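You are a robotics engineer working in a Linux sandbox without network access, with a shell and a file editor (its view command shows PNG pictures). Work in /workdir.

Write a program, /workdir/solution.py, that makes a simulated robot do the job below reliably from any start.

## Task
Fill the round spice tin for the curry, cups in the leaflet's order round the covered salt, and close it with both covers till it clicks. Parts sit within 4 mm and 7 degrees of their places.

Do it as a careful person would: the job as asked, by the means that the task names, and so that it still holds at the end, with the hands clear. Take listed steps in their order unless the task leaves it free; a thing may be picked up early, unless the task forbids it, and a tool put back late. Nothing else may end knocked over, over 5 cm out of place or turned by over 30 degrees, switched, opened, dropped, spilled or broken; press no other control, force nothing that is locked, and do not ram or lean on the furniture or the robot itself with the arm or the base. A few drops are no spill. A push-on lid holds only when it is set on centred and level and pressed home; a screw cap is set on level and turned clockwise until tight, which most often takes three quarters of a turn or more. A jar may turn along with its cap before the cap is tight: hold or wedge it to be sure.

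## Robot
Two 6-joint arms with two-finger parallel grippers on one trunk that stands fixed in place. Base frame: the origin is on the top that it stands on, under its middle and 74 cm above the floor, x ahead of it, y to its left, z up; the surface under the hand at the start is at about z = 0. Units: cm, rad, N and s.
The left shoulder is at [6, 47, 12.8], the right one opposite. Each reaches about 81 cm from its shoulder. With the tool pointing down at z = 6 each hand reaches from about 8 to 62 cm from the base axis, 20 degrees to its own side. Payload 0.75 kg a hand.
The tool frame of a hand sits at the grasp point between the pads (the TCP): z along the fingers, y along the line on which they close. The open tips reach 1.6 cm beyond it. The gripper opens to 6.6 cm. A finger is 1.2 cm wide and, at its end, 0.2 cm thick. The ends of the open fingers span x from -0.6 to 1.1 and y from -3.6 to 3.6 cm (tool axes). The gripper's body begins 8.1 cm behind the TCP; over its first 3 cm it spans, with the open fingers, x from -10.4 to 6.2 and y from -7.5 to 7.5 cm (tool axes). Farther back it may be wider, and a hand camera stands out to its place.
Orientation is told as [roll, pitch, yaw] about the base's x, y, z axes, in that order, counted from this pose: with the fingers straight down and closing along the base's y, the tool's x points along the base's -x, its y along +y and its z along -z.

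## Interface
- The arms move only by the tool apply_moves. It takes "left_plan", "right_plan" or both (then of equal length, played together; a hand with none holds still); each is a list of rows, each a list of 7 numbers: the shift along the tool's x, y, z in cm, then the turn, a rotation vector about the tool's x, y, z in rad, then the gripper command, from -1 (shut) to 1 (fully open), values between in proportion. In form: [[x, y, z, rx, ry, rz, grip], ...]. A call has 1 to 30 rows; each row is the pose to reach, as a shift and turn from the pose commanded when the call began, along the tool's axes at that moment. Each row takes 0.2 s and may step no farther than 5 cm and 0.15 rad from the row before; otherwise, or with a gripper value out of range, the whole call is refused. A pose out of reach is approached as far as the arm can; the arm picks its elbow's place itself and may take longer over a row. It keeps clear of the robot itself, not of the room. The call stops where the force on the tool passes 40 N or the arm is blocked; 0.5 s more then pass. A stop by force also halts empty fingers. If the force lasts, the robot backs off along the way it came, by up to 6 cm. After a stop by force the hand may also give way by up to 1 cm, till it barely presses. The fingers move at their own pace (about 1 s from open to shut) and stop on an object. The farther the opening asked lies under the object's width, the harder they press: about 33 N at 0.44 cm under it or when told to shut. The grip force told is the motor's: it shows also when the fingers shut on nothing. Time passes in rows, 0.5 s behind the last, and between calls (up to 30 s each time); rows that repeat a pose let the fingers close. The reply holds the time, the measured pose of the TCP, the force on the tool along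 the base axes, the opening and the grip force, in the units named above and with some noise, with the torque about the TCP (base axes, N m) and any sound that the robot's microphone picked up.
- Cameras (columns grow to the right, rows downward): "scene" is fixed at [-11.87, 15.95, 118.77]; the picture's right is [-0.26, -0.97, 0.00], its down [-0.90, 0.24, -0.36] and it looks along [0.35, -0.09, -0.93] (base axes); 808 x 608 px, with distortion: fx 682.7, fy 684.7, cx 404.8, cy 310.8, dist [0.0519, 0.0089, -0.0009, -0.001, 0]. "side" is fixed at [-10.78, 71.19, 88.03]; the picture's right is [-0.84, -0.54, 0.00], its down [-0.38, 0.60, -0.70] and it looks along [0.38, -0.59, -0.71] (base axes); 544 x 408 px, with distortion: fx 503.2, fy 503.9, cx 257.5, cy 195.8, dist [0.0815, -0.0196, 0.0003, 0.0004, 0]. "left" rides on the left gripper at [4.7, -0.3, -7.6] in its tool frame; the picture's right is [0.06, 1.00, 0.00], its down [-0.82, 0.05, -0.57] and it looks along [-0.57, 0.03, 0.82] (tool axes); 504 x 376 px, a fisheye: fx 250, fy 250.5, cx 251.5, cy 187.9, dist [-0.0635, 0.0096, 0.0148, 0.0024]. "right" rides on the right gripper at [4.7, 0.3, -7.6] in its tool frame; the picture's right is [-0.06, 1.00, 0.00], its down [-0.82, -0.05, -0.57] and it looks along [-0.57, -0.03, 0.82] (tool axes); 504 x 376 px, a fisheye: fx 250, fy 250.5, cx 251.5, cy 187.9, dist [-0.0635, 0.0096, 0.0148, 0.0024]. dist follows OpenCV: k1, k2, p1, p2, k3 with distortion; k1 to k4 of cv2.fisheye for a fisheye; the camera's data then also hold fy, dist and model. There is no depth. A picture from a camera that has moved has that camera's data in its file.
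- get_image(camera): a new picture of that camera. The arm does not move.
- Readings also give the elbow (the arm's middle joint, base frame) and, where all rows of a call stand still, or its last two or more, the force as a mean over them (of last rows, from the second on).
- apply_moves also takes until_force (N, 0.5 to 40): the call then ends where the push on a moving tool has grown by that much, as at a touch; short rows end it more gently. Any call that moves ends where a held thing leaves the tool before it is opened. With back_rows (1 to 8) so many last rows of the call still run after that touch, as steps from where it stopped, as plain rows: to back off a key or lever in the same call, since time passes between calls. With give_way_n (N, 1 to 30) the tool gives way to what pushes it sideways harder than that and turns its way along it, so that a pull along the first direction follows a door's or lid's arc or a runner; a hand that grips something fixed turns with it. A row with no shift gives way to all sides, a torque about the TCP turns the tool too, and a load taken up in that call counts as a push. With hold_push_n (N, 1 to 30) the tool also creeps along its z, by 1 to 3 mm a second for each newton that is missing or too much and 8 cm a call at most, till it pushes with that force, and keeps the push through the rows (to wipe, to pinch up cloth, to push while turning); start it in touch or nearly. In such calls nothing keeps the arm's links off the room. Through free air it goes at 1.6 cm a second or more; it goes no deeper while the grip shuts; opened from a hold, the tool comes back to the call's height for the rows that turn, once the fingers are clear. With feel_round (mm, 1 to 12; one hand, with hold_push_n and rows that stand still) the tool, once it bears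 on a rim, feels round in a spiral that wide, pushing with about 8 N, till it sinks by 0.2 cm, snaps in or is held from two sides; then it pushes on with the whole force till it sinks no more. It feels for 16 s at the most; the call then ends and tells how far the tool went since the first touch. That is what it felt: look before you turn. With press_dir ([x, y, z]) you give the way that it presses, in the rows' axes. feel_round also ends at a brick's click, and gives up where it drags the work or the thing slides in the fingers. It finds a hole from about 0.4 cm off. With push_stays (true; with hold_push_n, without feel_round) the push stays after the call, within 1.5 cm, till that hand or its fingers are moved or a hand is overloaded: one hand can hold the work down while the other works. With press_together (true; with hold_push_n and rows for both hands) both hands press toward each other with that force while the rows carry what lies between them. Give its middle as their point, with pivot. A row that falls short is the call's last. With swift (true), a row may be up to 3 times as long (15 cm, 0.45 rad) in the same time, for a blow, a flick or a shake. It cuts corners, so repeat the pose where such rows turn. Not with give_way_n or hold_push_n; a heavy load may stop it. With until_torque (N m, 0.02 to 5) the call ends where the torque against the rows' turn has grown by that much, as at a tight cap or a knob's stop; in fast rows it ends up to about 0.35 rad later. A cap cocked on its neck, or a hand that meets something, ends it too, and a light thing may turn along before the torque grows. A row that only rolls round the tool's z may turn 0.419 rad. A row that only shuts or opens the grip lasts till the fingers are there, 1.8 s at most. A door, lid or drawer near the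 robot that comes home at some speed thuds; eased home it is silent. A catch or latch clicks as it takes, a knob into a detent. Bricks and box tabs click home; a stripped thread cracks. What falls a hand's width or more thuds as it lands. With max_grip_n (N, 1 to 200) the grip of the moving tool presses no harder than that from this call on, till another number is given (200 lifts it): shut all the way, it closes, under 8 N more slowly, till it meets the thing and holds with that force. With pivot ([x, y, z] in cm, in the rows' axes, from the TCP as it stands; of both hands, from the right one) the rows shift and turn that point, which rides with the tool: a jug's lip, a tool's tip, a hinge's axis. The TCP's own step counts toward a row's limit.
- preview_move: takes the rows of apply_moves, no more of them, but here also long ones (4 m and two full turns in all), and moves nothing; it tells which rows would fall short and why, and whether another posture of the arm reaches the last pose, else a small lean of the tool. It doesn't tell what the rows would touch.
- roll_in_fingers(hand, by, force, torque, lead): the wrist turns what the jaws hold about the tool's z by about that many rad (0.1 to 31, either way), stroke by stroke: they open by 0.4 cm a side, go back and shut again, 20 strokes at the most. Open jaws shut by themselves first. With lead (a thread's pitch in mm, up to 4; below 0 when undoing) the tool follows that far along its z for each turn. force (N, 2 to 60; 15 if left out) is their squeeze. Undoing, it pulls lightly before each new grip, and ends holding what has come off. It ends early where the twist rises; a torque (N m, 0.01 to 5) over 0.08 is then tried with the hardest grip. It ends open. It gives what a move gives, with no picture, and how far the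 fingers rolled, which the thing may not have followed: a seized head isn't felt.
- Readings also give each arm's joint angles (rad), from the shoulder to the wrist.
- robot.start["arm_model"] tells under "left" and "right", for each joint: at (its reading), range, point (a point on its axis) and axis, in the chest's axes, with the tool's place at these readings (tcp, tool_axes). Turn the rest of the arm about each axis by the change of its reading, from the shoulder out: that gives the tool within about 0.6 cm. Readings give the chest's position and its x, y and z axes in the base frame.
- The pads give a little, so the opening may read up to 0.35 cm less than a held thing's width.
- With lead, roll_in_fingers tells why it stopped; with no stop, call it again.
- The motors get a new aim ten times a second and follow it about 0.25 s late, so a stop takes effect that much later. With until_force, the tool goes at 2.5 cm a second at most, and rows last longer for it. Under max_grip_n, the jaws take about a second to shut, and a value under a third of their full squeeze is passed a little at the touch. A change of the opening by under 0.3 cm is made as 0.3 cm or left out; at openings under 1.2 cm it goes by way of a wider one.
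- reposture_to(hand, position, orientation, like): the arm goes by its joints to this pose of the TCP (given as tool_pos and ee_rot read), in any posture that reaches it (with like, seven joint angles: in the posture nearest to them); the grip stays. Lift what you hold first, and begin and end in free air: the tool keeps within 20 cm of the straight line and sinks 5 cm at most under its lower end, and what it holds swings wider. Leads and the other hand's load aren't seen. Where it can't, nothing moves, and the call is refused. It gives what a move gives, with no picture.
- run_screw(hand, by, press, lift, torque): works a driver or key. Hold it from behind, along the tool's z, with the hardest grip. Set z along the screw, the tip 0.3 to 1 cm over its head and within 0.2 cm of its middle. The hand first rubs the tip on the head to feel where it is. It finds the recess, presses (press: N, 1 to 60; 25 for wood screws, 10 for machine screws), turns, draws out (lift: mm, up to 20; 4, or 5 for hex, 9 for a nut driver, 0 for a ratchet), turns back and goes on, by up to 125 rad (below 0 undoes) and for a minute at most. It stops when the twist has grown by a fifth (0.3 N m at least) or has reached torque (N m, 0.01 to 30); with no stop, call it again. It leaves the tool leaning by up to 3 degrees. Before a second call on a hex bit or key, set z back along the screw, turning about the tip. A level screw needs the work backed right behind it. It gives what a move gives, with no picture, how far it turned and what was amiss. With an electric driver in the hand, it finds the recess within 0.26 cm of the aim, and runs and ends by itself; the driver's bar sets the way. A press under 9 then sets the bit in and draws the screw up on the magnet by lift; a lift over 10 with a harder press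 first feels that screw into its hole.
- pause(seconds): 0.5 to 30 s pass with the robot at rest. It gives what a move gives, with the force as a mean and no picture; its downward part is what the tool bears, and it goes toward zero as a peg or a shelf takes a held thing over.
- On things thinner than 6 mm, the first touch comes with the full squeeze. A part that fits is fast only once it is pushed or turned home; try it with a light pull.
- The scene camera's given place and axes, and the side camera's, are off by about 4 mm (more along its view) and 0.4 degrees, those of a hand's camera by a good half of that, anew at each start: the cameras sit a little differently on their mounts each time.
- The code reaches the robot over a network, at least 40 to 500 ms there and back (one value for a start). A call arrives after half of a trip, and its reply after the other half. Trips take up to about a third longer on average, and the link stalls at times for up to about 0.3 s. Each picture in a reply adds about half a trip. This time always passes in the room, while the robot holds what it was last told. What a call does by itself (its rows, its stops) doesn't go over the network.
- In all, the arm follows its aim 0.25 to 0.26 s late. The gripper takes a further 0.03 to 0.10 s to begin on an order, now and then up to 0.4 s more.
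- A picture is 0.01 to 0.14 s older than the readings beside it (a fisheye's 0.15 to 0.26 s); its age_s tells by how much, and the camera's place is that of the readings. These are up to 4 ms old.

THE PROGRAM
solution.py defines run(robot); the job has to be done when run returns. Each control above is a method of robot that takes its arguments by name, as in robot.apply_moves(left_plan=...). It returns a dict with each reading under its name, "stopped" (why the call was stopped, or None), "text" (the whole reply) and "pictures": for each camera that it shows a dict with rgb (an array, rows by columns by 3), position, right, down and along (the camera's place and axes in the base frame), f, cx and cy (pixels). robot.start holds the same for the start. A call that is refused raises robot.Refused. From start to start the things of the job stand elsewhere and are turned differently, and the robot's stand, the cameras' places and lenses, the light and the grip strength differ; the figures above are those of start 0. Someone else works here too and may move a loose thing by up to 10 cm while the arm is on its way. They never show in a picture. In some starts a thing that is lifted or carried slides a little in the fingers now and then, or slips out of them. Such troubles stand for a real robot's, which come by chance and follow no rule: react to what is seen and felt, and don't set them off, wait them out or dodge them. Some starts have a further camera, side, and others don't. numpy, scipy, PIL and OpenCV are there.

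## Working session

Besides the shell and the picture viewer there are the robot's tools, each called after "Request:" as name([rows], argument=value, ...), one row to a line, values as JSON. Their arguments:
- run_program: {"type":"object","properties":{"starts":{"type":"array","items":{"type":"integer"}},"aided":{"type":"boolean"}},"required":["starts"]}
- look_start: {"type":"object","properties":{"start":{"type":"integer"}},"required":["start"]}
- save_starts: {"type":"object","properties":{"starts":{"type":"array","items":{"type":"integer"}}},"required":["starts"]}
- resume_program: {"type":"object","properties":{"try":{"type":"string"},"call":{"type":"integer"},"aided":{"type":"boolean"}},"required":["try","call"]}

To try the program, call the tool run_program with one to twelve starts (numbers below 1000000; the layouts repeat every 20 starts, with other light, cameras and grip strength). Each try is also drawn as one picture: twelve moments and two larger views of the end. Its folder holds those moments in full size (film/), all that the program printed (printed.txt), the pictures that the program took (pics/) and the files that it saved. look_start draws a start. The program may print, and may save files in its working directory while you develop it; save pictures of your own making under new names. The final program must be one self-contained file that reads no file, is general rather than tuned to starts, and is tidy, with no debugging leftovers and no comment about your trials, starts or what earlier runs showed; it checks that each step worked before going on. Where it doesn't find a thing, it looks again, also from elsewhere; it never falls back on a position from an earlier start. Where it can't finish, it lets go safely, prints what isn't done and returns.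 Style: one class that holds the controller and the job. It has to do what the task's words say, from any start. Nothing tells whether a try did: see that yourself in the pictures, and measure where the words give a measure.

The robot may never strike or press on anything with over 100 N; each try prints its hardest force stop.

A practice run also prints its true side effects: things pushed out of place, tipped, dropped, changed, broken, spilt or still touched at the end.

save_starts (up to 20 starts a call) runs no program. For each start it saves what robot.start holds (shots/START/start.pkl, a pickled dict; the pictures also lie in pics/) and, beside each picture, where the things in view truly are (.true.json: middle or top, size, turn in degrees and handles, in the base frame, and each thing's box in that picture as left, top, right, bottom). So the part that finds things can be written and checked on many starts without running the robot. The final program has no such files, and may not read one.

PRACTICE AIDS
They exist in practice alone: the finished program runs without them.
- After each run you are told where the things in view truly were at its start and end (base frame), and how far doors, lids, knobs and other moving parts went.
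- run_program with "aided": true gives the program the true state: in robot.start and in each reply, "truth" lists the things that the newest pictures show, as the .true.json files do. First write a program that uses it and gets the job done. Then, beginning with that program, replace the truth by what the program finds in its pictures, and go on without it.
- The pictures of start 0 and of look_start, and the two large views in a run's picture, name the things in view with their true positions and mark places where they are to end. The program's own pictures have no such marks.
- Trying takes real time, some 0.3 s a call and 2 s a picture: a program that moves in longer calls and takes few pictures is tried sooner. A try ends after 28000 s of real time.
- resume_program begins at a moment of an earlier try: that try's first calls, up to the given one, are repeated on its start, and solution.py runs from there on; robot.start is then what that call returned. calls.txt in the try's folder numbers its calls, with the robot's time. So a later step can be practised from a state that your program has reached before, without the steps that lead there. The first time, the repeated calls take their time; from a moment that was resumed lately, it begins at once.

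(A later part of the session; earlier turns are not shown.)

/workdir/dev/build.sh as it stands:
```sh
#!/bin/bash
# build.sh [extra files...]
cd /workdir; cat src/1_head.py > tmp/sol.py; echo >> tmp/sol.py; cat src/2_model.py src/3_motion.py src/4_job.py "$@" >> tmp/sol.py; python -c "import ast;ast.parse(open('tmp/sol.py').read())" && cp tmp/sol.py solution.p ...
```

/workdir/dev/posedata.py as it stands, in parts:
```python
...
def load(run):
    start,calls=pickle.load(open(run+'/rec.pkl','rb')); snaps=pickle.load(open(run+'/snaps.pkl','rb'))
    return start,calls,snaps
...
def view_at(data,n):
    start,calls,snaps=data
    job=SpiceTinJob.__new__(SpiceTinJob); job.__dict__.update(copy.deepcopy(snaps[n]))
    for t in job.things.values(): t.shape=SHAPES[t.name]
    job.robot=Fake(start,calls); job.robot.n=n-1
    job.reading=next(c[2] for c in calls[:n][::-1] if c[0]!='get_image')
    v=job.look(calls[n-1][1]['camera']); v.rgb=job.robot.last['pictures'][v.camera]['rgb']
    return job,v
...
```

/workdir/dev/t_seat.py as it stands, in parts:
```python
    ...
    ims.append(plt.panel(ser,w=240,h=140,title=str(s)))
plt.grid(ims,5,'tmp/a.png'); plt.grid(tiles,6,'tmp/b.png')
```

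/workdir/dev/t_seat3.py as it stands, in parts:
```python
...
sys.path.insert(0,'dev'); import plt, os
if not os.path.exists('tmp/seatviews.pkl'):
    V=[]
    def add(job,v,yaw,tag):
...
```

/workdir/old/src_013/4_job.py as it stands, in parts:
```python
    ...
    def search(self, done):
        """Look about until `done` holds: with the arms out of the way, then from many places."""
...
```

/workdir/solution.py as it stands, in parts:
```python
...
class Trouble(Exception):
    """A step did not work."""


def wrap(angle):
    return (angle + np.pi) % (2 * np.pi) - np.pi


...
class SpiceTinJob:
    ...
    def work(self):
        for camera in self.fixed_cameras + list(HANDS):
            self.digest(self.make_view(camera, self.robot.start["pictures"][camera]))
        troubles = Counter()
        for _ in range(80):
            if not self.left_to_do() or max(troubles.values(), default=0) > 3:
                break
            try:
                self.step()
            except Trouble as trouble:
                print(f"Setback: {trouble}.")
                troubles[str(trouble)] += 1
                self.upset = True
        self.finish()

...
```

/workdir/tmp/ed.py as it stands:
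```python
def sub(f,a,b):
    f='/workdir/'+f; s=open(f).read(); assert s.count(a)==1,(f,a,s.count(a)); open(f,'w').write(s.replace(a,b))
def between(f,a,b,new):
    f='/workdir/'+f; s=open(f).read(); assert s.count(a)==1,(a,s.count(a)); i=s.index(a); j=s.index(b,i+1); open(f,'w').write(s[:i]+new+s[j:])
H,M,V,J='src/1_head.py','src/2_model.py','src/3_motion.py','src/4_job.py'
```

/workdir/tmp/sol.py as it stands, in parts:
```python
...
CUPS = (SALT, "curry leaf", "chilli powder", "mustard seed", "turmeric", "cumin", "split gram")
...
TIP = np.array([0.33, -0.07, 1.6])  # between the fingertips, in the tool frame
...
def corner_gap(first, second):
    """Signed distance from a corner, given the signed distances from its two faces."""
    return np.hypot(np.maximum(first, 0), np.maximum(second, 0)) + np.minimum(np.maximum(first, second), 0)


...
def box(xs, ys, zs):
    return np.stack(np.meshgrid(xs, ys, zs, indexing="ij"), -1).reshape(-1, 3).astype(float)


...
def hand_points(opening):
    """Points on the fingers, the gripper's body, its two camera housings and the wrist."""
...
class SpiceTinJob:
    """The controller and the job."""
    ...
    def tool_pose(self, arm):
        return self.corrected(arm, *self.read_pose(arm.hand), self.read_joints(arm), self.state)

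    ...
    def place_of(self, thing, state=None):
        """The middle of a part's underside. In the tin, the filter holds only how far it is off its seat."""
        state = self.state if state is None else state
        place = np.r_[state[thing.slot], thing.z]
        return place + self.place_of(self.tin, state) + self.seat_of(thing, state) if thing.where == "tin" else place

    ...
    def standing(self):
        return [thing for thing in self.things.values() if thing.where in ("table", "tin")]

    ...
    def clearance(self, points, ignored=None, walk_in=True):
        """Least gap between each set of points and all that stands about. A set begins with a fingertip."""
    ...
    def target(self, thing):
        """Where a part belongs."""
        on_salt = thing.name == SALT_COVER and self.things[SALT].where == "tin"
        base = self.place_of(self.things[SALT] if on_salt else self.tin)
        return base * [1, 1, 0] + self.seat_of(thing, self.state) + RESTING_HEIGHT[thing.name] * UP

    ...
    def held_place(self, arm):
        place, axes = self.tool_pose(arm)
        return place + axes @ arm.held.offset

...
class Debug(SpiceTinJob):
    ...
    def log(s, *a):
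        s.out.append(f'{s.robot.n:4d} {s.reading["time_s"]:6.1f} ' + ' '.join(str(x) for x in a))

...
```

```bash
cd /workdir && n=$(grep -n "PUT split gram" runs/026_start38/log.txt | tail -1 | cut -d: -f1); sed -n "$((n+6)),$((n+32))p" runs/026_start38/log.txt | cut -c1-190 | sed 's/  */ /g'; cat dev/posedata.py; cat dev/crop.py; ls runs/026_start38/pics | sed -n '100,135p' | tr '\n' ' '
```

```text
 272 436.9 move l 3 by [ 0.14 0.3 -1.04] err [-0.12 -0.11 0.02] [ 0.1 -0.2 -0. ] F [ 9. -11. 0.] op 5.49 b [ -2 -20 5 4 -6 -6]
 273 436.9 look left 6 inn [-0.02 -0.01 0.01] HELD 1.00 off [-0.41 -0.05 3.95] at [43.8 3.66 3.4 ] tilt [-0.3 -0.3] true [44.2, 4.1] [3.5, 6.9] 0
 274 439.1 move l 3 by [ 0.13 0.09 -1.41] err [-0. 0.01 0.16] [-0.2 -0.1 0. ] F [ 2. -2. 2.] op 5.49 b [ -1 -16 2 3 -5 -5]
 275 439.1 look left 5 inn [0.03 0.01 0.03] HELD 1.00 off [-0.4 -0.05 3.96] at [43.94 3.72 2.19] tilt [-0. 0.2] true [44.3, 4.2] [2.3, 5.7] 0
 276 441.9 move l 6 by [-0.03 -0.01 -1.74] err [-0.01 0.02 0.17] [-0.3 -0.1 -0.4] F [ 1. -1. 3.] op 5.49 b [ -1 -16 2 3 -5 -5]
 277 443.8 bear 2 [ 0.01 -0.03 0.16] F [-4.77, 4.77, 2.14]
 278 443.8 look left 3 inn [-0.01 -0.01 0.03] HELD 1.00 off [-0.37 -0.06 3.94] at [43.9 3.64 0.61] tilt [-0. 0.5] true [44.3, 4.2] [0.6, 4.1] 0
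 279 445.8 fingers 6.1 -> 6.09 0.1 shift [-0.01 0.01 -0.12]
 280 448.3 move l 7 by [0. 0. 5.59] err [ 0.1 -0.06 0.14] [-0.2 -0.1 -0. ] F [-1. 2. -4.] op 6.12 b [ 0 -18 11 1 -8 -4]
 281 448.3 RELEASED split gram [44.2, 4.4, 2.1] [0.4, 3.8] tilt 0 tin [41.3, -1.3, 3.3]
 281 448.3 look left 8 inn [ 0. -0.04 -0.07]
 281 448.3 DONE split gram off [-0.03 -0.03 0. ] turn 2.9 4.0
 282 448.3 look scene 11 
 282 448.3 PICK salt cover [ 37.98 -18.52 0. ] right cost 0.8 lean 10 shift 0.00 head 42 
 283 454.3 move l 19 by [-14.53 47.84 11.91] err [-0.24 -0.08 -0.09] [-0.8 -1. 0. ] F [5. 1. 1.] op 6.12 b [ 13 -1 -6 -16 5 10]
 284 458.2 move r 14 by [ 9.23 33.39 -11.21] err [-0.3 0.65 -0.17] [-0.4 -0.5 0.1] F [-4. -4. -1.] op 2.9 b [ 3 -2 -4 -5 2 1]
 285 458.2 look right 3 inn [ 0.02 0.02 -0.02]
 286 461.0 move r 7 by [ 0.29 -0.66 -6.36] err [-0.09 0.06 0.22] [-0. -0.2 0.6] F [0. 1. 3.] op 2.9 b [ 0 3 -4 -3 0 8]
 287 461.0 look right 1 inn [ 0.02 0. -0.04]
 288 463.5 move r 5 by [ 0.07 -0.06 -2.02] err [-0.01 0.05 -0.02] [ 0.2 0.1 -0.3] F [1. 1. 2.] op 2.9 b [ 0 2 -4 -6 1 4]
 289 463.5 look right 1 inn [-0. 0. -0.03]
 290 465.7 TEXT {'max_grip_n': 20} [] None
 290 465.7 fingers 0 -> 1.29 17.7 shift [-0.01 -0.02 -0.09]
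 291 468.8 move r 10 by [0. 0. 8.42] err [-0.02 -0.05 -0.3 ] [-0.1 0.2 -0.2] F [-0. 1. -4.] op 1.29 b [ 0 -1 -9 -7 7 2]
 292 468.8 look right 2 inn [-0.02 0.01 0.04] HELD 1.00 off [ 0.51 -0.03 2.47] at [ 37.84 -18.49 8.15] tilt [-0. -0.8] true [38.4, -18.1] [8.1, 10.0] 0
 292 468.8 PUT salt cover [40.83 -1.7 3.3 ] head 52
 293 472.1 move r 9 by [ 2.97 16.83 0.25] err [ 0.09 -0.14 -0.16] [-0.7 0. -0.1] F [-6. -9. -2.] op 1.29 b [ 1 -8 -1 -1 -4 1]
"""posedata.py RUN...: collect the inputs of every find_pose call from recorded runs (uses snaps + rec)"""
import sys,pickle,re,copy,os
exec(open('/workdir/tmp/sol.py').read().replace('def run(robot)','def run_(robot)'))
def load(run):
    start,calls=pickle.load(open(run+'/rec.pkl','rb')); snaps=pickle.load(open(run+'/snaps.pkl','rb'))
    return start,calls,snaps
class Fake:
    def __init__(s,start,calls): s.start,s.calls=start,calls; s.n=0; s.Refused=Exception
    def get_image(s,camera):
        r=dict(s.calls[s.n][2]); s.n+=1
        r['pictures']={c:{**p,'rgb':cv2.imdecode(p['rgb'],-1)} for c,p in r['pictures'].items()}; s.last=r; return r
def view_at(data,n):
    start,calls,snaps=data
    job=SpiceTinJob.__new__(SpiceTinJob); job.__dict__.update(copy.deepcopy(snaps[n]))
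    for t in job.things.values(): t.shape=SHAPES[t.name]
    job.robot=Fake(start,calls); job.robot.n=n-1
    job.reading=next(c[2] for c in calls[:n][::-1] if c[0]!='get_image')
    v=job.look(calls[n-1][1]['camera']); v.rgb=job.robot.last['pictures'][v.camera]['rgb']
    return job,v
num=lambda s:np.array([float(x) for x in re.findall(r'-?\d+\.?\d*',s)])
def cases(run):
    data=load(run); L=open(run+'/log.txt').read().split('\n'); seen=Counter()
    for l in L:
        m=re.search(r'POSE (.*?) at (\[.*?\]) score (\S+) mid (\[.*?\]) up (\[.*?\]) .* true (\[.*?\]) (\S+)( views .*)?',l)
        if not m: continue
        n=int(l[:4]); ns=num(m[8]).astype(int) if m[8] else [k for k in sorted(data[2]) if k<=n and data[1][k-1][1]['camera'] in HANDS][-3:]
        near=np.linalg.norm(num(m[2])-num(m[6])[:2])<12; key=(m[1],m[6],near,len(ns)>5); seen[key]+=1
        if seen[key]>2: continue
        yield Record(run=run,n=n,name=m[1],spot=np.r_[num(m[2]),0],old=float(m[3]),mid=num(m[4]),up=num(m[5]),true=num(m[6]),tilt=float(m[7]),ns=list(ns),near=near)
def loaded(c,data):
    vs=[view_at(data,k) for k in c.ns]; return vs[int(np.argmax(c.ns))][0],[v for _,v in vs]
"""crop.py run:call:x,y,z ... -> tmp/a.png : zoomed crops round a world point"""
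import sys; sys.path.insert(0,'/workdir/dev')
exec(open('/workdir/dev/posedata.py').read())
ims=[];D={}
for a in sys.argv[1:]:
    r,n,p=a.split(':'); p=np.array([float(x) for x in p.split(',')]); R=p[3] if len(p)>3 else 5; p=p[:3]
    d=D.setdefault(r,None) or D.__setitem__(r,load('/workdir/runs/'+r)) or D[r]
    job,v=view_at(d,int(n)); c=project(v,p); s=R*v.focal[0]/np.linalg.norm(v.place-p); k=150/s
    M=np.array([[k,0,150-k*c[0]],[0,k,150-k*c[1]]]); im=cv2.warpAffine(np.ascontiguousarray(v.rgb[...,::-1]),M,(300,300),flags=cv2.INTER_CUBIC)
    cv2.putText(im,r[4:]+':'+n,(3,14),0,.5,(0,255,255),1); ims.append(im)
C=min(len(ims),int(os.environ.get('C',4)))
while len(ims)%C: ims.append(ims[0]*0)
cv2.imwrite('/workdir/tmp/a.png',np.vstack([np.hstack(ims[i:i+C]) for i in range(0,len(ims),C)]))
132_right.png 134_right.json 134_right.png 137_right.json 137_right.png 141_right.json 141_right.png 142_scene.json 142_scene.png 145_left.json 145_left.png 148_left.json 148_left.png 151_left.json 151_left.png 154_left.json 154_left.png 157_left.json 157_left.png 160_left.json 160_left.png 162_left.json 162_left.png 164_left.json 164_left.png 168_left.json 168_left.png 171_left.json 171_left.png 172_scene.json 172_scene.png 174_left.json 174_left.png 176_left.json 176_left.png 178_left.json 
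```

```bash
cd /workdir && cat > tmp/blk.py <<'EOF'
import sys
exec(open('/workdir/dev/posedata.py').read())
d=load('runs/026_start38')
for n in (193,202,229,236,278):
    job,v=view_at(d,n); arm=job.arms['left']; p,R=job.tool_pose(arm)
    pts=hand_points(arm.held.width); W=p+pts@R.T
    tip=np.repeat(W[:1],len(W),0)
    g=job.clearance(np.stack([tip+[0,0,5],W],1),None)
    o=np.argsort(g)[:4]
    print(n,'tool',p,'held',job.held_place(arm)-job.target(arm.held.thing))
    for i in o: print('    gap %.2f'%g[i],'tool pt',pts[i],'world',W[i],'r %.2f'%np.hypot(*(W[i]-job.place_of(job.tin))[:2]))
    if n==229: cv2.imwrite('tmp/b.png',cv2.resize(v.rgb[...,::-1],None,fx=2,fy=2))
EOF
python tmp/blk.py; ls runs/026_start38/film
```

```text
193 tool [44.19  3.9   4.6 ] held [ 0.1  -0.18  0.58]
    gap 0.31 tool pt [ 1.07 -3.39  0.8 ] world [46.6   1.22  4.03] r 6.44
    gap 0.36 tool pt [ 0.95 -3.22  1.2 ] world [46.47  1.34  3.61] r 6.39
    gap 0.40 tool pt [-1.37 -4.77 -2.4 ] world [49.21  3.17  6.75] r 9.68
    gap 0.44 tool pt [-1.37  4.62 -2.4 ] world [40.98  7.69  6.68] r 9.62
202 tool [44.16  3.88  4.58] held [ 0.09 -0.19  0.55]
    gap 0.31 tool pt [ 1.07 -3.39  0.8 ] world [46.58  1.21  4.02] r 6.42
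    gap 0.36 tool pt [ 0.95 -3.22  1.2 ] world [46.45  1.33  3.6 ] r 6.37
    gap 0.41 tool pt [-1.37 -4.77 -2.4 ] world [49.18  3.19  6.75] r 9.66
    gap 0.46 tool pt [-1.37  4.62 -2.4 ] world [40.93  7.66  6.64] r 9.59
229 tool [44.14  3.87  4.61] held [ 0.05 -0.27  0.6 ]
    gap 0.33 tool pt [ 1.07 -3.39  0.8 ] world [46.57  1.21  4.06] r 6.40
    gap 0.35 tool pt [ 0.95 -3.22  1.2 ] world [46.45  1.33  3.64] r 6.35
    gap 0.40 tool pt [-1.37 -4.77 -2.4 ] world [49.18  3.23  6.74] r 9.68
    gap 0.47 tool pt [1.07 3.25 0.8 ] world [40.72  4.33  4.  ] r 6.25
236 tool [43.92  3.95  4.63] held [-0.17 -0.16  0.61]
    gap 0.33 tool pt [1.07 3.25 0.8 ] world [40.49  4.44  4.02] r 6.36
    gap 0.40 tool pt [0.95 3.08 1.2 ] world [40.67  4.39  3.61] r 6.30
    gap 0.43 tool pt [ 1.07 -3.39  0.8 ] world [46.34  1.29  4.06] r 6.24
    gap 0.44 tool pt [-1.37  4.62 -2.4 ] world [40.68  7.72  6.71] r 9.63
278 tool [43.99  3.96  4.56] held [-0.   -0.08  0.21]
    gap 0.28 tool pt [ 1.07 -3.39  0.8 ] world [46.38  1.28  3.97] r 6.26
    gap 0.37 tool pt [1.07 3.25 0.8 ] world [40.57  4.5   3.94] r 6.34
    gap 0.39 tool pt [ 0.95 -3.22  1.2 ] world [46.25  1.4   3.55] r 6.22
    gap 0.46 tool pt [-1.37  4.62 -2.4 ] world [40.79  7.76  6.66] r 9.59
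00_0s.png
01_30s.png
02_66s.png
03_115s.png
04_163s.png
05_225s.png
06_298s.png
07_396s.png
08_500s.png
09_536s.png
10_609s.png
11_690s.png
```

View /workdir/tmp/b.png

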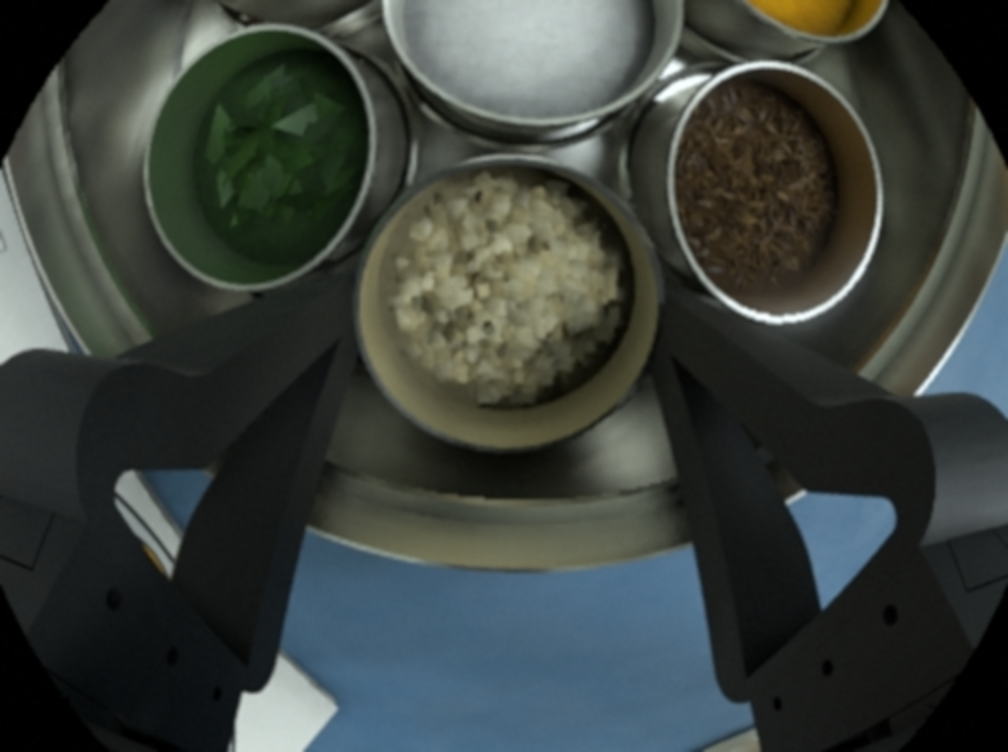

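```bash
cd /workdir && cat > dev/cupstat.py <<'EOF'
import sys,re,numpy as np
num=lambda s:np.array([float(x) for x in re.findall(r'-?\d+\.?\d*',s)])
rows=[]
for r in sys.argv[1:]:
    try: L=open(r+'/log.txt').read().split('\n')
    except OSError: continue
    cur=None
    for i,l in enumerate(L):
        m=re.search(r'PICK (.*?) \[.*lean (\S+) shift (\S+)',l)
        if m: lean,shift=float(m[2]),float(m[3]); cur=None
        m=re.search(r'PUT (.*?) (\[.*?\]) head (\S+)',l)
        if m: cur=dict(run=r[5:],name=m[1],lean=lean,shift=shift,head=float(m[3]),tg=num(m[2]),b=[],n=int(l[:4])); rows.append(cur) if 'cover' not in m[1] else None
        m=re.search(r'bear 2 (\[.*?\]) F (\[.*?\])',l)
        if m and cur:
            h=re.search(r'HELD.*off (\[.*?\]) at .* true (\[.*?\]) (\[.*?\])',L[i+1]); f=re.search(r'F (\[.*?\])',L[i-1])
            if h and f: cur['b'].append((num(m[1]),num(m[2])[2],num(h[1]),num(h[3])[0],num(f[1])[2],int(L[i+1][:4])))
rows=[c for c in rows if c['b']]
print(len(rows),'puts; attempts',np.bincount([len(c['b']) for c in rows]))
z=np.array([c['b'][-1][3] for c in rows]); print('true z at release',np.unique(z,return_counts=True))
for c in rows:
    if len(c['b'])>1 or c['b'][0][3]>0.65 and c['b'][0][4]>6:
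        b=c['b'][0]; print(c['run'],b[5],c['name'],'lean',c['lean'],'shift',c['shift'],'n',len(c['b']),'off',b[2],'z',[x[3] for x in c['b']],'Fz',b[4],b[1],'d',b[0])
import collections
print(collections.Counter((c['lean'],c['shift']) for c in rows if c['name']=='split gram').most_common())
EOF
python dev/cupstat.py runs/01[1345]_start* runs/019_start* runs/02[46]_start*
```

```text
323 puts; attempts [  0 320   2   0   0   0   0   1]
true z at release (array([0.3, 0.4, 0.5, 0.6, 0.8, 1. ]), array([  1, 300,  10,   8,   3,   1]))
015_start18 197 split gram lean -5.0 shift 0.0 n 2 off [ 0.12 -0.07  3.72] z [np.float64(0.8), np.float64(0.4)] Fz 1.0 -0.61 d [-0.05 -0.01  0.49]
024_start30 120 mustard seed lean -5.0 shift 0.0 n 2 off [ 0.13 -0.06  3.95] z [np.float64(0.8), np.float64(0.4)] Fz 4.0 4.16 d [0.09 0.01 0.53]
026_start38 193 split gram lean -10.0 shift -0.2 n 7 off [-0.19 -0.05  3.64] z [np.float64(1.0), np.float64(1.0), np.float64(1.0), np.float64(1.0), np.float64(1.0), np.float64(1.0), np.float64(1.0)] Fz 4.0 4.04 d [ 0.1  -0.16  0.57]
[((5.0, 0.5), 25), ((15.0, 0.5), 6), ((10.0, 0.5), 5), ((40.0, -0.2), 2), ((-10.0, -0.2), 2), ((0.0, 0.25), 1), ((40.0, 0.0), 1), ((-20.0, 0.5), 1), ((-5.0, 0.0), 1), ((35.0, 0.0), 1), ((25.0, 0.5), 1)]
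```

```bash
cd /workdir && cat > tmp/blk2.py <<'EOF'
import sys,glob
exec(open('/workdir/dev/posedata.py').read())
def fine(opening):
    rows=[]
    for side in (-1,1):
        for back in np.arange(0,7,0.1):
            half,thick=min(0.5+0.3*back,2.8),min(0.2+0.43*back,2.7)
            rows.append(TIP+box(np.linspace(-half,half,5),[side*(opening/2+thick)],[-back]))
    return np.vstack(rows)
out=[]
for run in sorted(glob.glob('runs/02[46]_start*')):
    start,calls,snaps=load(run); L=open(run+'/log.txt').read().split('\n')
    for i,l in enumerate(L):
        m=re.search(r'PICK (.*?) \[.*lean (\S+) shift (\S+)',l)
        if m: name,lean,shift=m[1],m[2],m[3]
        if 'bear 2' in l and name in CUPS[1:]:
            n=int(L[i+1][:4]); job=SpiceTinJob.__new__(SpiceTinJob); job.__dict__.update(snaps[n]); job.reading=calls[n-2][2]
            arm=[a for a in job.arms.values() if a.held]
            if not arm: continue
            arm=arm[0]; p,R=job.tool_pose(arm); P=fine(5.55); W=p+P@R.T; r=np.hypot(*(W-job.place_of(job.tin))[:,:2].T)
            k=np.flatnonzero(W[:,2]<6.6); j=k[r[k].argmax()]
            out.append((r[j],run[5:],n,name,lean,shift,P[j].round(1),(job.held_place(arm)[2]).round(2)))
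for o in sorted(out,key=lambda o:-o[0])[:25]: print('%.2f'%o[0],*o[1:])
print(np.percentile([o[0] for o in out],[10,50,75,90]))
EOF
python tmp/blk2.py
```

```text
9.78 026_start38 141 turmeric -5 0.00 [-1.4  4.7 -2.5] 0.38
9.74 024_start28 137 turmeric -5 0.00 [ 2.  -4.7 -2.3] 0.4
9.74 026_start53 154 turmeric 0 0.00 [ 2.  -4.8 -2.4] 0.4
9.72 026_start40 106 chilli powder -5 0.00 [ 2.1 -4.9 -2.6] 0.31
9.70 026_start51 194 split gram 35 0.00 [ 2.8  5.4 -4.9] 0.4
9.69 026_start51 141 turmeric -5 0.00 [-1.4 -4.9 -2.6] 0.62
9.67 024_start30 94 chilli powder 0 -0.20 [ 2.1 -4.8 -2.5] 0.3
9.67 026_start56 176 cumin 0 -0.20 [ 2.  -4.7 -2.3] 0.5
9.67 026_start37 167 turmeric 0 -0.20 [ 2.  -4.7 -2.2] 0.39
9.67 026_start38 166 cumin 0 0.00 [ 2.  -4.8 -2.4] 0.39
9.64 024_start24 116 chilli powder 0 -0.20 [ 2.  -4.7 -2.3] 0.49
9.64 024_start24 165 mustard seed 0 -0.20 [ 1.9 -4.6 -2.1] 0.44
9.62 026_start41 175 cumin -5 0.00 [ 2.  -4.7 -2.3] 0.43
9.60 026_start54 166 turmeric 0 -0.20 [ 2.  -4.7 -2.2] 0.51
9.59 024_start30 156 turmeric 0 0.00 [ 1.9 -4.6 -2.1] 0.44
9.59 026_start45 136 turmeric -5 0.00 [ 2.  -4.7 -2.2] 0.34
9.58 026_start55 85 chilli powder -5 0.00 [ 2.  -4.7 -2.3] 0.33
9.57 026_start55 137 turmeric 0 0.00 [-1.3  4.6 -2.3] 0.4
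9.57 026_start38 236 split gram -10 -0.20 [-1.3  4.6 -2.3] 0.98
9.56 026_start38 193 split gram -10 -0.20 [-1.3  4.6 -2.3] 0.97
9.56 024_start26 220 cumin 0 0.00 [-1.3  4.5 -2.2] 0.38
9.56 026_start38 245 split gram -10 -0.20 [-1.3 -4.7 -2.2] 1.0
9.55 024_start24 243 split gram 5 0.50 [-1.3 -4.7 -2.3] 0.42
9.55 026_start53 127 mustard seed -5 0.00 [ 2.  -4.8 -2.4] 0.44
9.55 024_start28 111 mustard seed -5 0.00 [ 2.  -4.7 -2.2] 0.29
[8.61 9.39 9.53 9.61]
```

```bash
cd /workdir && python - <<'EOF'
s=open('tmp/blk2.py').read()
s=s.replace("k=np.flatnonzero(W[:,2]<6.6); j=k[r[k].argmax()]","""oth=[t for t in job.standing() if t.where=='tin']
            r=-np.min([corner_gap(np.hypot(*(W-job.place_of(t))[:,:2].T)-2.8,W[:,2]-3.8) for t in oth],0); j=r.argmax()""").replace("runs/02[46]_start*","runs/0[12][456]_start*")
s=s.replace("start,calls,snaps=load(run);","\n    if not os.path.exists(run+'/snaps.pkl') or '/02' not in run or '025' in run: continue\n    start,calls,snaps=load(run);").replace("    \n    if not os","    if not os")
open('tmp/blk3.py','w').write(s)
EOF
python tmp/blk3.py; grep -h -A14 "PICK split gram.*lean -10" runs/01[1345]_start*/log.txt runs/019_start*/log.txt | grep -E "PICK|HELD" | head -4 | cut -c1-200
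```

```text
0.11 026_start51 83 chilli powder 40 -0.20 [ 1.5  3.9 -0.7] 0.27
0.03 026_start56 148 turmeric 35 0.00 [ 1.5 -4.  -0.7] 0.44
0.02 026_start51 194 split gram 35 0.00 [ 1.5 -3.9 -0.5] 0.4
-0.12 026_start40 277 split gram 15 0.50 [ 1.3 -3.7  0. ] 0.46
-0.15 026_start53 207 split gram 25 0.50 [ 1.3 -3.7  0.1] 0.45
-0.15 026_start55 187 split gram 10 0.50 [1.3 3.6 0. ] 0.51
-0.18 026_start38 87 chilli powder 35 0.00 [ 1.6  4.  -0.9] 0.36
-0.22 024_start32 225 split gram 10 0.50 [ 1.3 -3.8 -0.1] 0.44
-0.23 024_start28 198 split gram 5 0.50 [ 1.3 -3.7  0. ] 0.42
-0.24 026_start38 220 split gram -10 -0.20 [ 1.  -3.3  0.9] 0.97
-0.26 024_start29 185 split gram 15 0.50 [1.3 3.6 0. ] 0.41
-0.26 026_start38 202 split gram -10 -0.20 [ 1.  -3.3  0.9] 0.92
-0.27 026_start56 237 split gram 5 0.50 [ 1.3 -3.7  0.1] 0.3
-0.27 026_start38 245 split gram -10 -0.20 [ 1.  -3.3  0.9] 1.0
-0.28 026_start38 211 split gram -10 -0.20 [ 1.  -3.3  0.9] 0.93
-0.28 026_start38 278 split gram -10 -0.20 [ 1.1 -3.4  0.8] 0.56
-0.28 026_start38 193 split gram -10 -0.20 [ 1.  -3.3  0.9] 0.97
-0.28 026_start47 193 cumin -5 0.00 [-0.6 -3.7  0. ] 0.44
-0.30 024_start29 160 cumin 35 0.00 [ 1.6 -4.1 -0.9] 0.38
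-0.30 026_start38 236 split gram -10 -0.20 [1.  3.2 0.9] 0.98
-0.30 024_start24 193 turmeric 5 0.00 [1.3 3.6 0.1] 0.35
-0.31 026_start53 179 cumin 0 0.00 [-0.6 -3.7  0.1] 0.37
-0.32 026_start53 127 mustard seed -5 0.00 [-0.6 -3.7  0. ] 0.44
-0.32 024_start29 110 mustard seed -5 0.00 [-0.6 -3.7  0.1] 0.37
-0.32 026_start54 193 cumin 0 -0.20 [-0.6 -3.7  0.1] 0.29
[-1.5  -0.48 -0.35 -0.27]
```

```bash
cd /workdir; python -c "
import json;d=json.load(open('shots/3/pics/000_scene.true.json')) if __import__('os').path.exists('shots/3/pics/000_scene.true.json') else None
print(str(d)[:1500])"; ls shots/3 shots/3/pics
```

```text
{'time_s': 0.0, 'things': [{'name': 'round spice tin', 'centre': [43.0, 6.1, 3.3], 'size': [20.4, 20.4, 6.6], 'yaw': 7.0, 'tilt': 0, 'foot_top_z': [0.0, 6.6], 'box': [283, 193, 396, 308]}, {'name': 'salt cup', 'centre': [24.8, -14.5, 1.7], 'size': [5.6, 5.6, 3.4], 'yaw': -96.0, 'tilt': 0, 'foot_top_z': [0.0, 3.4], 'box': [389, 367, 422, 402]}, {'name': 'turmeric cup', 'centre': [21.0, 0.5, 1.7], 'size': [5.6, 5.6, 3.4], 'yaw': -8.0, 'tilt': 0, 'foot_top_z': [0.0, 3.4], 'box': [302, 354, 335, 389]}, {'name': 'mustard seed cup', 'centre': [36.4, -15.5, 1.7], 'size': [5.6, 5.6, 3.4], 'yaw': 143.0, 'tilt': 0, 'foot_top_z': [0.0, 3.4], 'box': [419, 319, 451, 346]}, {'name': 'chilli powder cup', 'centre': [3.2, 13.8, 1.7], 'size': [5.6, 5.6, 3.4], 'yaw': -79.0, 'tilt': 0, 'foot_top_z': [0.0, 3.4], 'box': [184, 418, 222, 454]}, {'name': 'curry leaf cup', 'centre': [24.8, 10.5, 1.7], 'size': [5.6, 5.6, 3.4], 'yaw': 115.0, 'tilt': 0, 'foot_top_z': [0.0, 3.4], 'box': [260, 314, 294, 348]}, {'name': 'split gram cup', 'centre': [45.8, -22.2, 1.7], 'size': [5.6, 5.6, 3.4], 'yaw': -126.0, 'tilt': 0, 'foot_top_z': [0.0, 3.4], 'box': [473, 280, 505, 314]}, {'name': 'cumin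 cup', 'centre': [14.8, 11.3, 1.7], 'size': [5.6, 5.6, 3.4], 'yaw': 89.0, 'tilt': 0, 'foot_top_z': [0.0, 3.4], 'box': [230, 362, 266, 397]}, {'name': 'flat inner cover', 'centre': [42.4, 33.5, 0.9], 'size': [19.6, 19.6, 1.7], 'yaw': 123.0, 'tilt': 0, 'foot_top_z': [0.0, 1.7], 'box': [163, 165, 262, 256]}, {'name': 'salt cove
shots/3:
pics
start.pkl

shots/3/pics:
000_left.json
000_left.png
000_left.true.json
000_right.json
000_right.png
000_right.true.json
000_scene.json
000_scene.png
000_scene.true.json
000_side.json
000_side.png
000_side.true.json
```

View /workdir/start0/pics/000_scene.png

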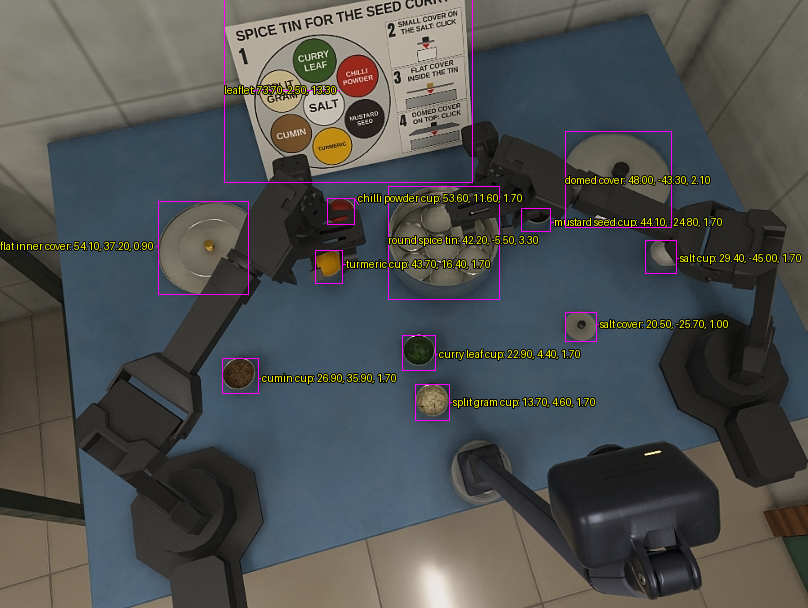

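```bash
cd /workdir && for r in 024_start23 024_start28 024_start22; do grep -B9 -m1 SEATS runs/$r/log.txt | grep -E "look" | cut -c1-40; done; C=3 python dev/crop.py $(for s in "024_start23 43,6.1" "024_start28 31.8,1.6" "024_start22 32.9,-5.2"; do set -- $s; for n in $(grep -B9 -m1 SEATS runs/$1/log.txt | grep -E "look (left|right)" | awk '{print $1}' | tail -3); do echo -n "$1:$n:$2,3,13 "; done; done) && python -c "
import cv2;i=cv2.imread('tmp/a.png');cv2.imwrite('tmp/a.png',cv2.resize(i,None,fx=1.3,fy=1.3,interpolation=cv2.INTER_CUBIC))"
```

```text
   3    9.4  look scene 11  
   4    9.4  look side 3  
   6   14.0  look left 6  inn [-0.15 -0.
   8   17.1  look left 6  inn [-0.08  0.
  10   20.1  look left 5  inn [-0.02  0.
   3    9.2  look scene 11  
   4    9.2  look side 5  
   6   14.2  look left 4  inn [-0.16 -0.
   8   17.3  look left 6  inn [0.05 0.  
  10   20.4  look left 5  inn [ 0.04 -0.
   3   10.4  look scene 11  
   4   10.4  look side 6  
   6   16.2  look right 4 missed {'domed
   8   19.6  look right 7  inn [-0.03 -0
  10   23.2  look right 5  inn [-0. -0. 
```

View /workdir/tmp/a.png

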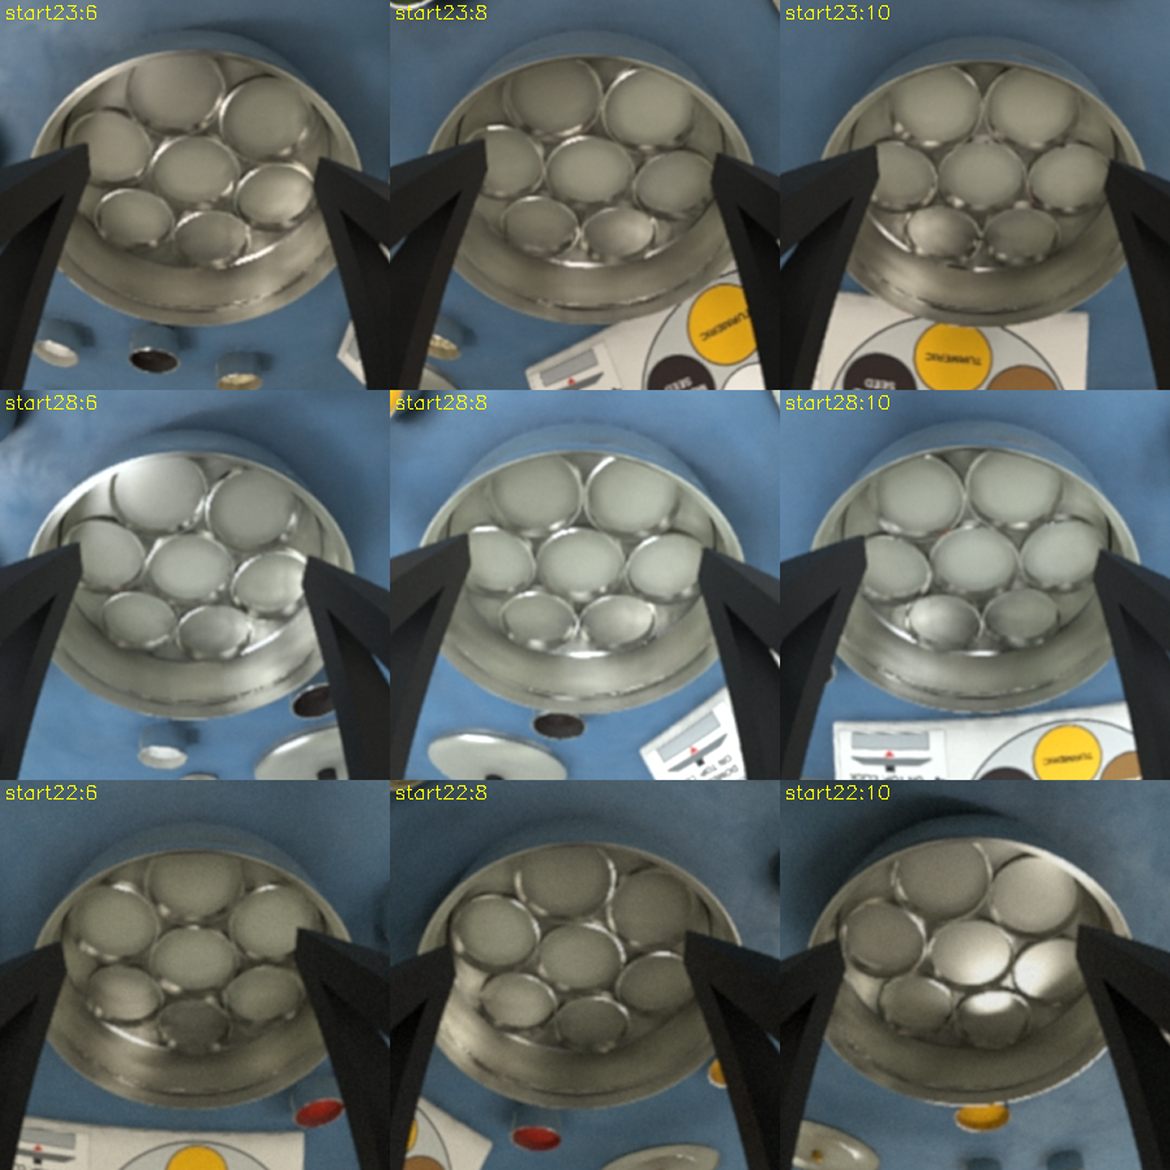

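```bash
cd /workdir && cp -r src old/src_026 && python - <<'EOF'
exec(open('tmp/ed.py').read())
sub(H,'''    """A step did not work."""

''','''    """A step did not work."""


SETBACKS = (Trouble, ValueError, cv2.error)  # a fit that breaks down counts as a step that did not work

''')
s=open(J).read(); assert s.count("except Trouble as trouble:")==2
open(J,'w').write(s.replace("except Trouble as trouble:","except SETBACKS as trouble:"))
EOF
dev/build.sh && sed -n 84,100p solution.py && sed -n 632,690p solution.py && awk 'length>120' solution.py | wc -l && grep -nE "truth|open\(|pickle|debug|TODO|start [0-9]|print\(" solution.py; tail -8 solution.py; wc solution.py
```

```text
GRIP_FORCE = 20
LEANS = np.radians([0, 5, -5, 10, -10, 15, -15, 20, -20, 25, -25, 30, 35, 40])
LEAN_LIMITS = np.radians([-35, 50])
SHIFTS = (0, 0.25, -0.2, 0.5)
RELAY_COST = 1.2


class Trouble(Exception):
    """A step did not work."""


SETBACKS = (Trouble, ValueError, cv2.error)  # a fit that breaks down counts as a step that did not work


def wrap(angle):
    return (angle + np.pi) % (2 * np.pi) - np.pi

            crosses &= np.linalg.norm([start, start + ray], axis=-1).max(0) > TIN_BORE - 0.1
        return crosses

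    def in_sight(self, view, points, owner=None):
        """Which points show in the picture, hidden neither by the robot nor by another part."""
        seen = sample(view.clear, project(view, points), cv2.INTER_NEAREST) > 0
        seen &= unit(view.place - points)[..., 2] > 0.25
        for other in self.standing():
            if other is not owner and other.z + other.shape.body > points[..., 2].min() + 0.1:
                seen &= ~self.hidden_by(other, view, points)
        return seen

    def against_table(self, view, points):
        """Which points have the table for their background, and not the leaflet."""
        if not self.leaflet:
            return np.ones(len(points), bool)
        ground = view.place + (points - view.place) * view.place[2] / (view.place[2] - points[:, 2:])
        local = (ground - self.leaflet.place) @ turn(self.leaflet.yaw * UP)
        return (local[:, 0] < -1) | (np.abs(local[:, 1]) > LEAFLET.half_width + 5)

    def fit_map(self, view, things):
        """Fit the filter's unknowns to the rings of these parts in one picture.

        Returns the state, its covariance and, for each part in view, the share of its ring that fits.
        """
        size = len(self.state)
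        prior = np.zeros((size + len(things),) * 2)
        prior[:size, :size] = np.linalg.inv(self.covariance)
        prior[size:, size:] = np.eye(len(things)) / 0.3 ** 2
        change, covariance, reaches, shares = np.zeros(len(prior)), self.covariance, {}, {}
        camera = self.camera_jacobian(view, self.state)
        for _ in range(7):
            state = self.state + change[:size]
            view.place, view.axes = self.camera_pose(view, state)
            rows, misses, weights, scales = [], [], [], []
            for index, thing in enumerate(things):
                count = 120 if thing.name in WIDE else 48
                points = self.place_of(thing, state) + circle(*thing.shape.ring, count)
                pixels, seen = project(view, points), self.in_sight(view, points, thing)
                shares.pop(thing.name, None)
                if seen.sum() < count / 5 or np.ptp(pixels, axis=0).min() < 16:
                    continue
                normals = outward_normals(pixels, pixels.mean(0))[seen]
                points, pixels = points[seen], pixels[seen]
                slope = np.stack([((project(view, points + 0.01 * axis) - pixels) * normals).sum(1) / 0.01
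                                  for axis in np.eye(3)], 1)
                row = np.zeros((len(points), len(prior)))
                row[:, :size] = -np.c_[slope, np.cross(points - view.place, slope)] @ camera
                row[:, thing.slot] = slope[:, :2]
                if thing.where == "tin":
                    row[:, self.tin.slot] = slope[:, :2]
                    row[:, self.turn_slot] = slope @ np.cross(UP, self.seat_of(thing, state))
                spread = np.sqrt(((row[:, :size] @ covariance) * row[:, :size]).sum(1).max())
                reach = min(max(3 * spread + 1.5, 0.55 * reaches.get(thing.name, 0), 2), 26)
                if reach > 0.8 * np.ptp(pixels, axis=0).max():
                    continue
                reaches[thing.name] = reach
                on_table = self.against_table(view, points) & (thing.where == "table")
                edges, found = find_edges(view, pixels, normals, reach, thing.shape.edge, on_table)
0
1702:                print(f"Setback: {trouble}.")
1719:                print(f"Setback: {trouble}.")
1722:        print(f"Not done. Not in place: {', '.join(left)}." if left else "The tin is filled and has clicked shut.")
                print(f"Setback: {trouble}.")
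                self.upset = True
        left = self.left_to_do()
        print(f"Not done. Not in place: {', '.join(left)}." if left else "The tin is filled and has clicked shut.")


def run(robot):
    SpiceTinJob(robot).work()
 1726 10318 88724 solution.py
```

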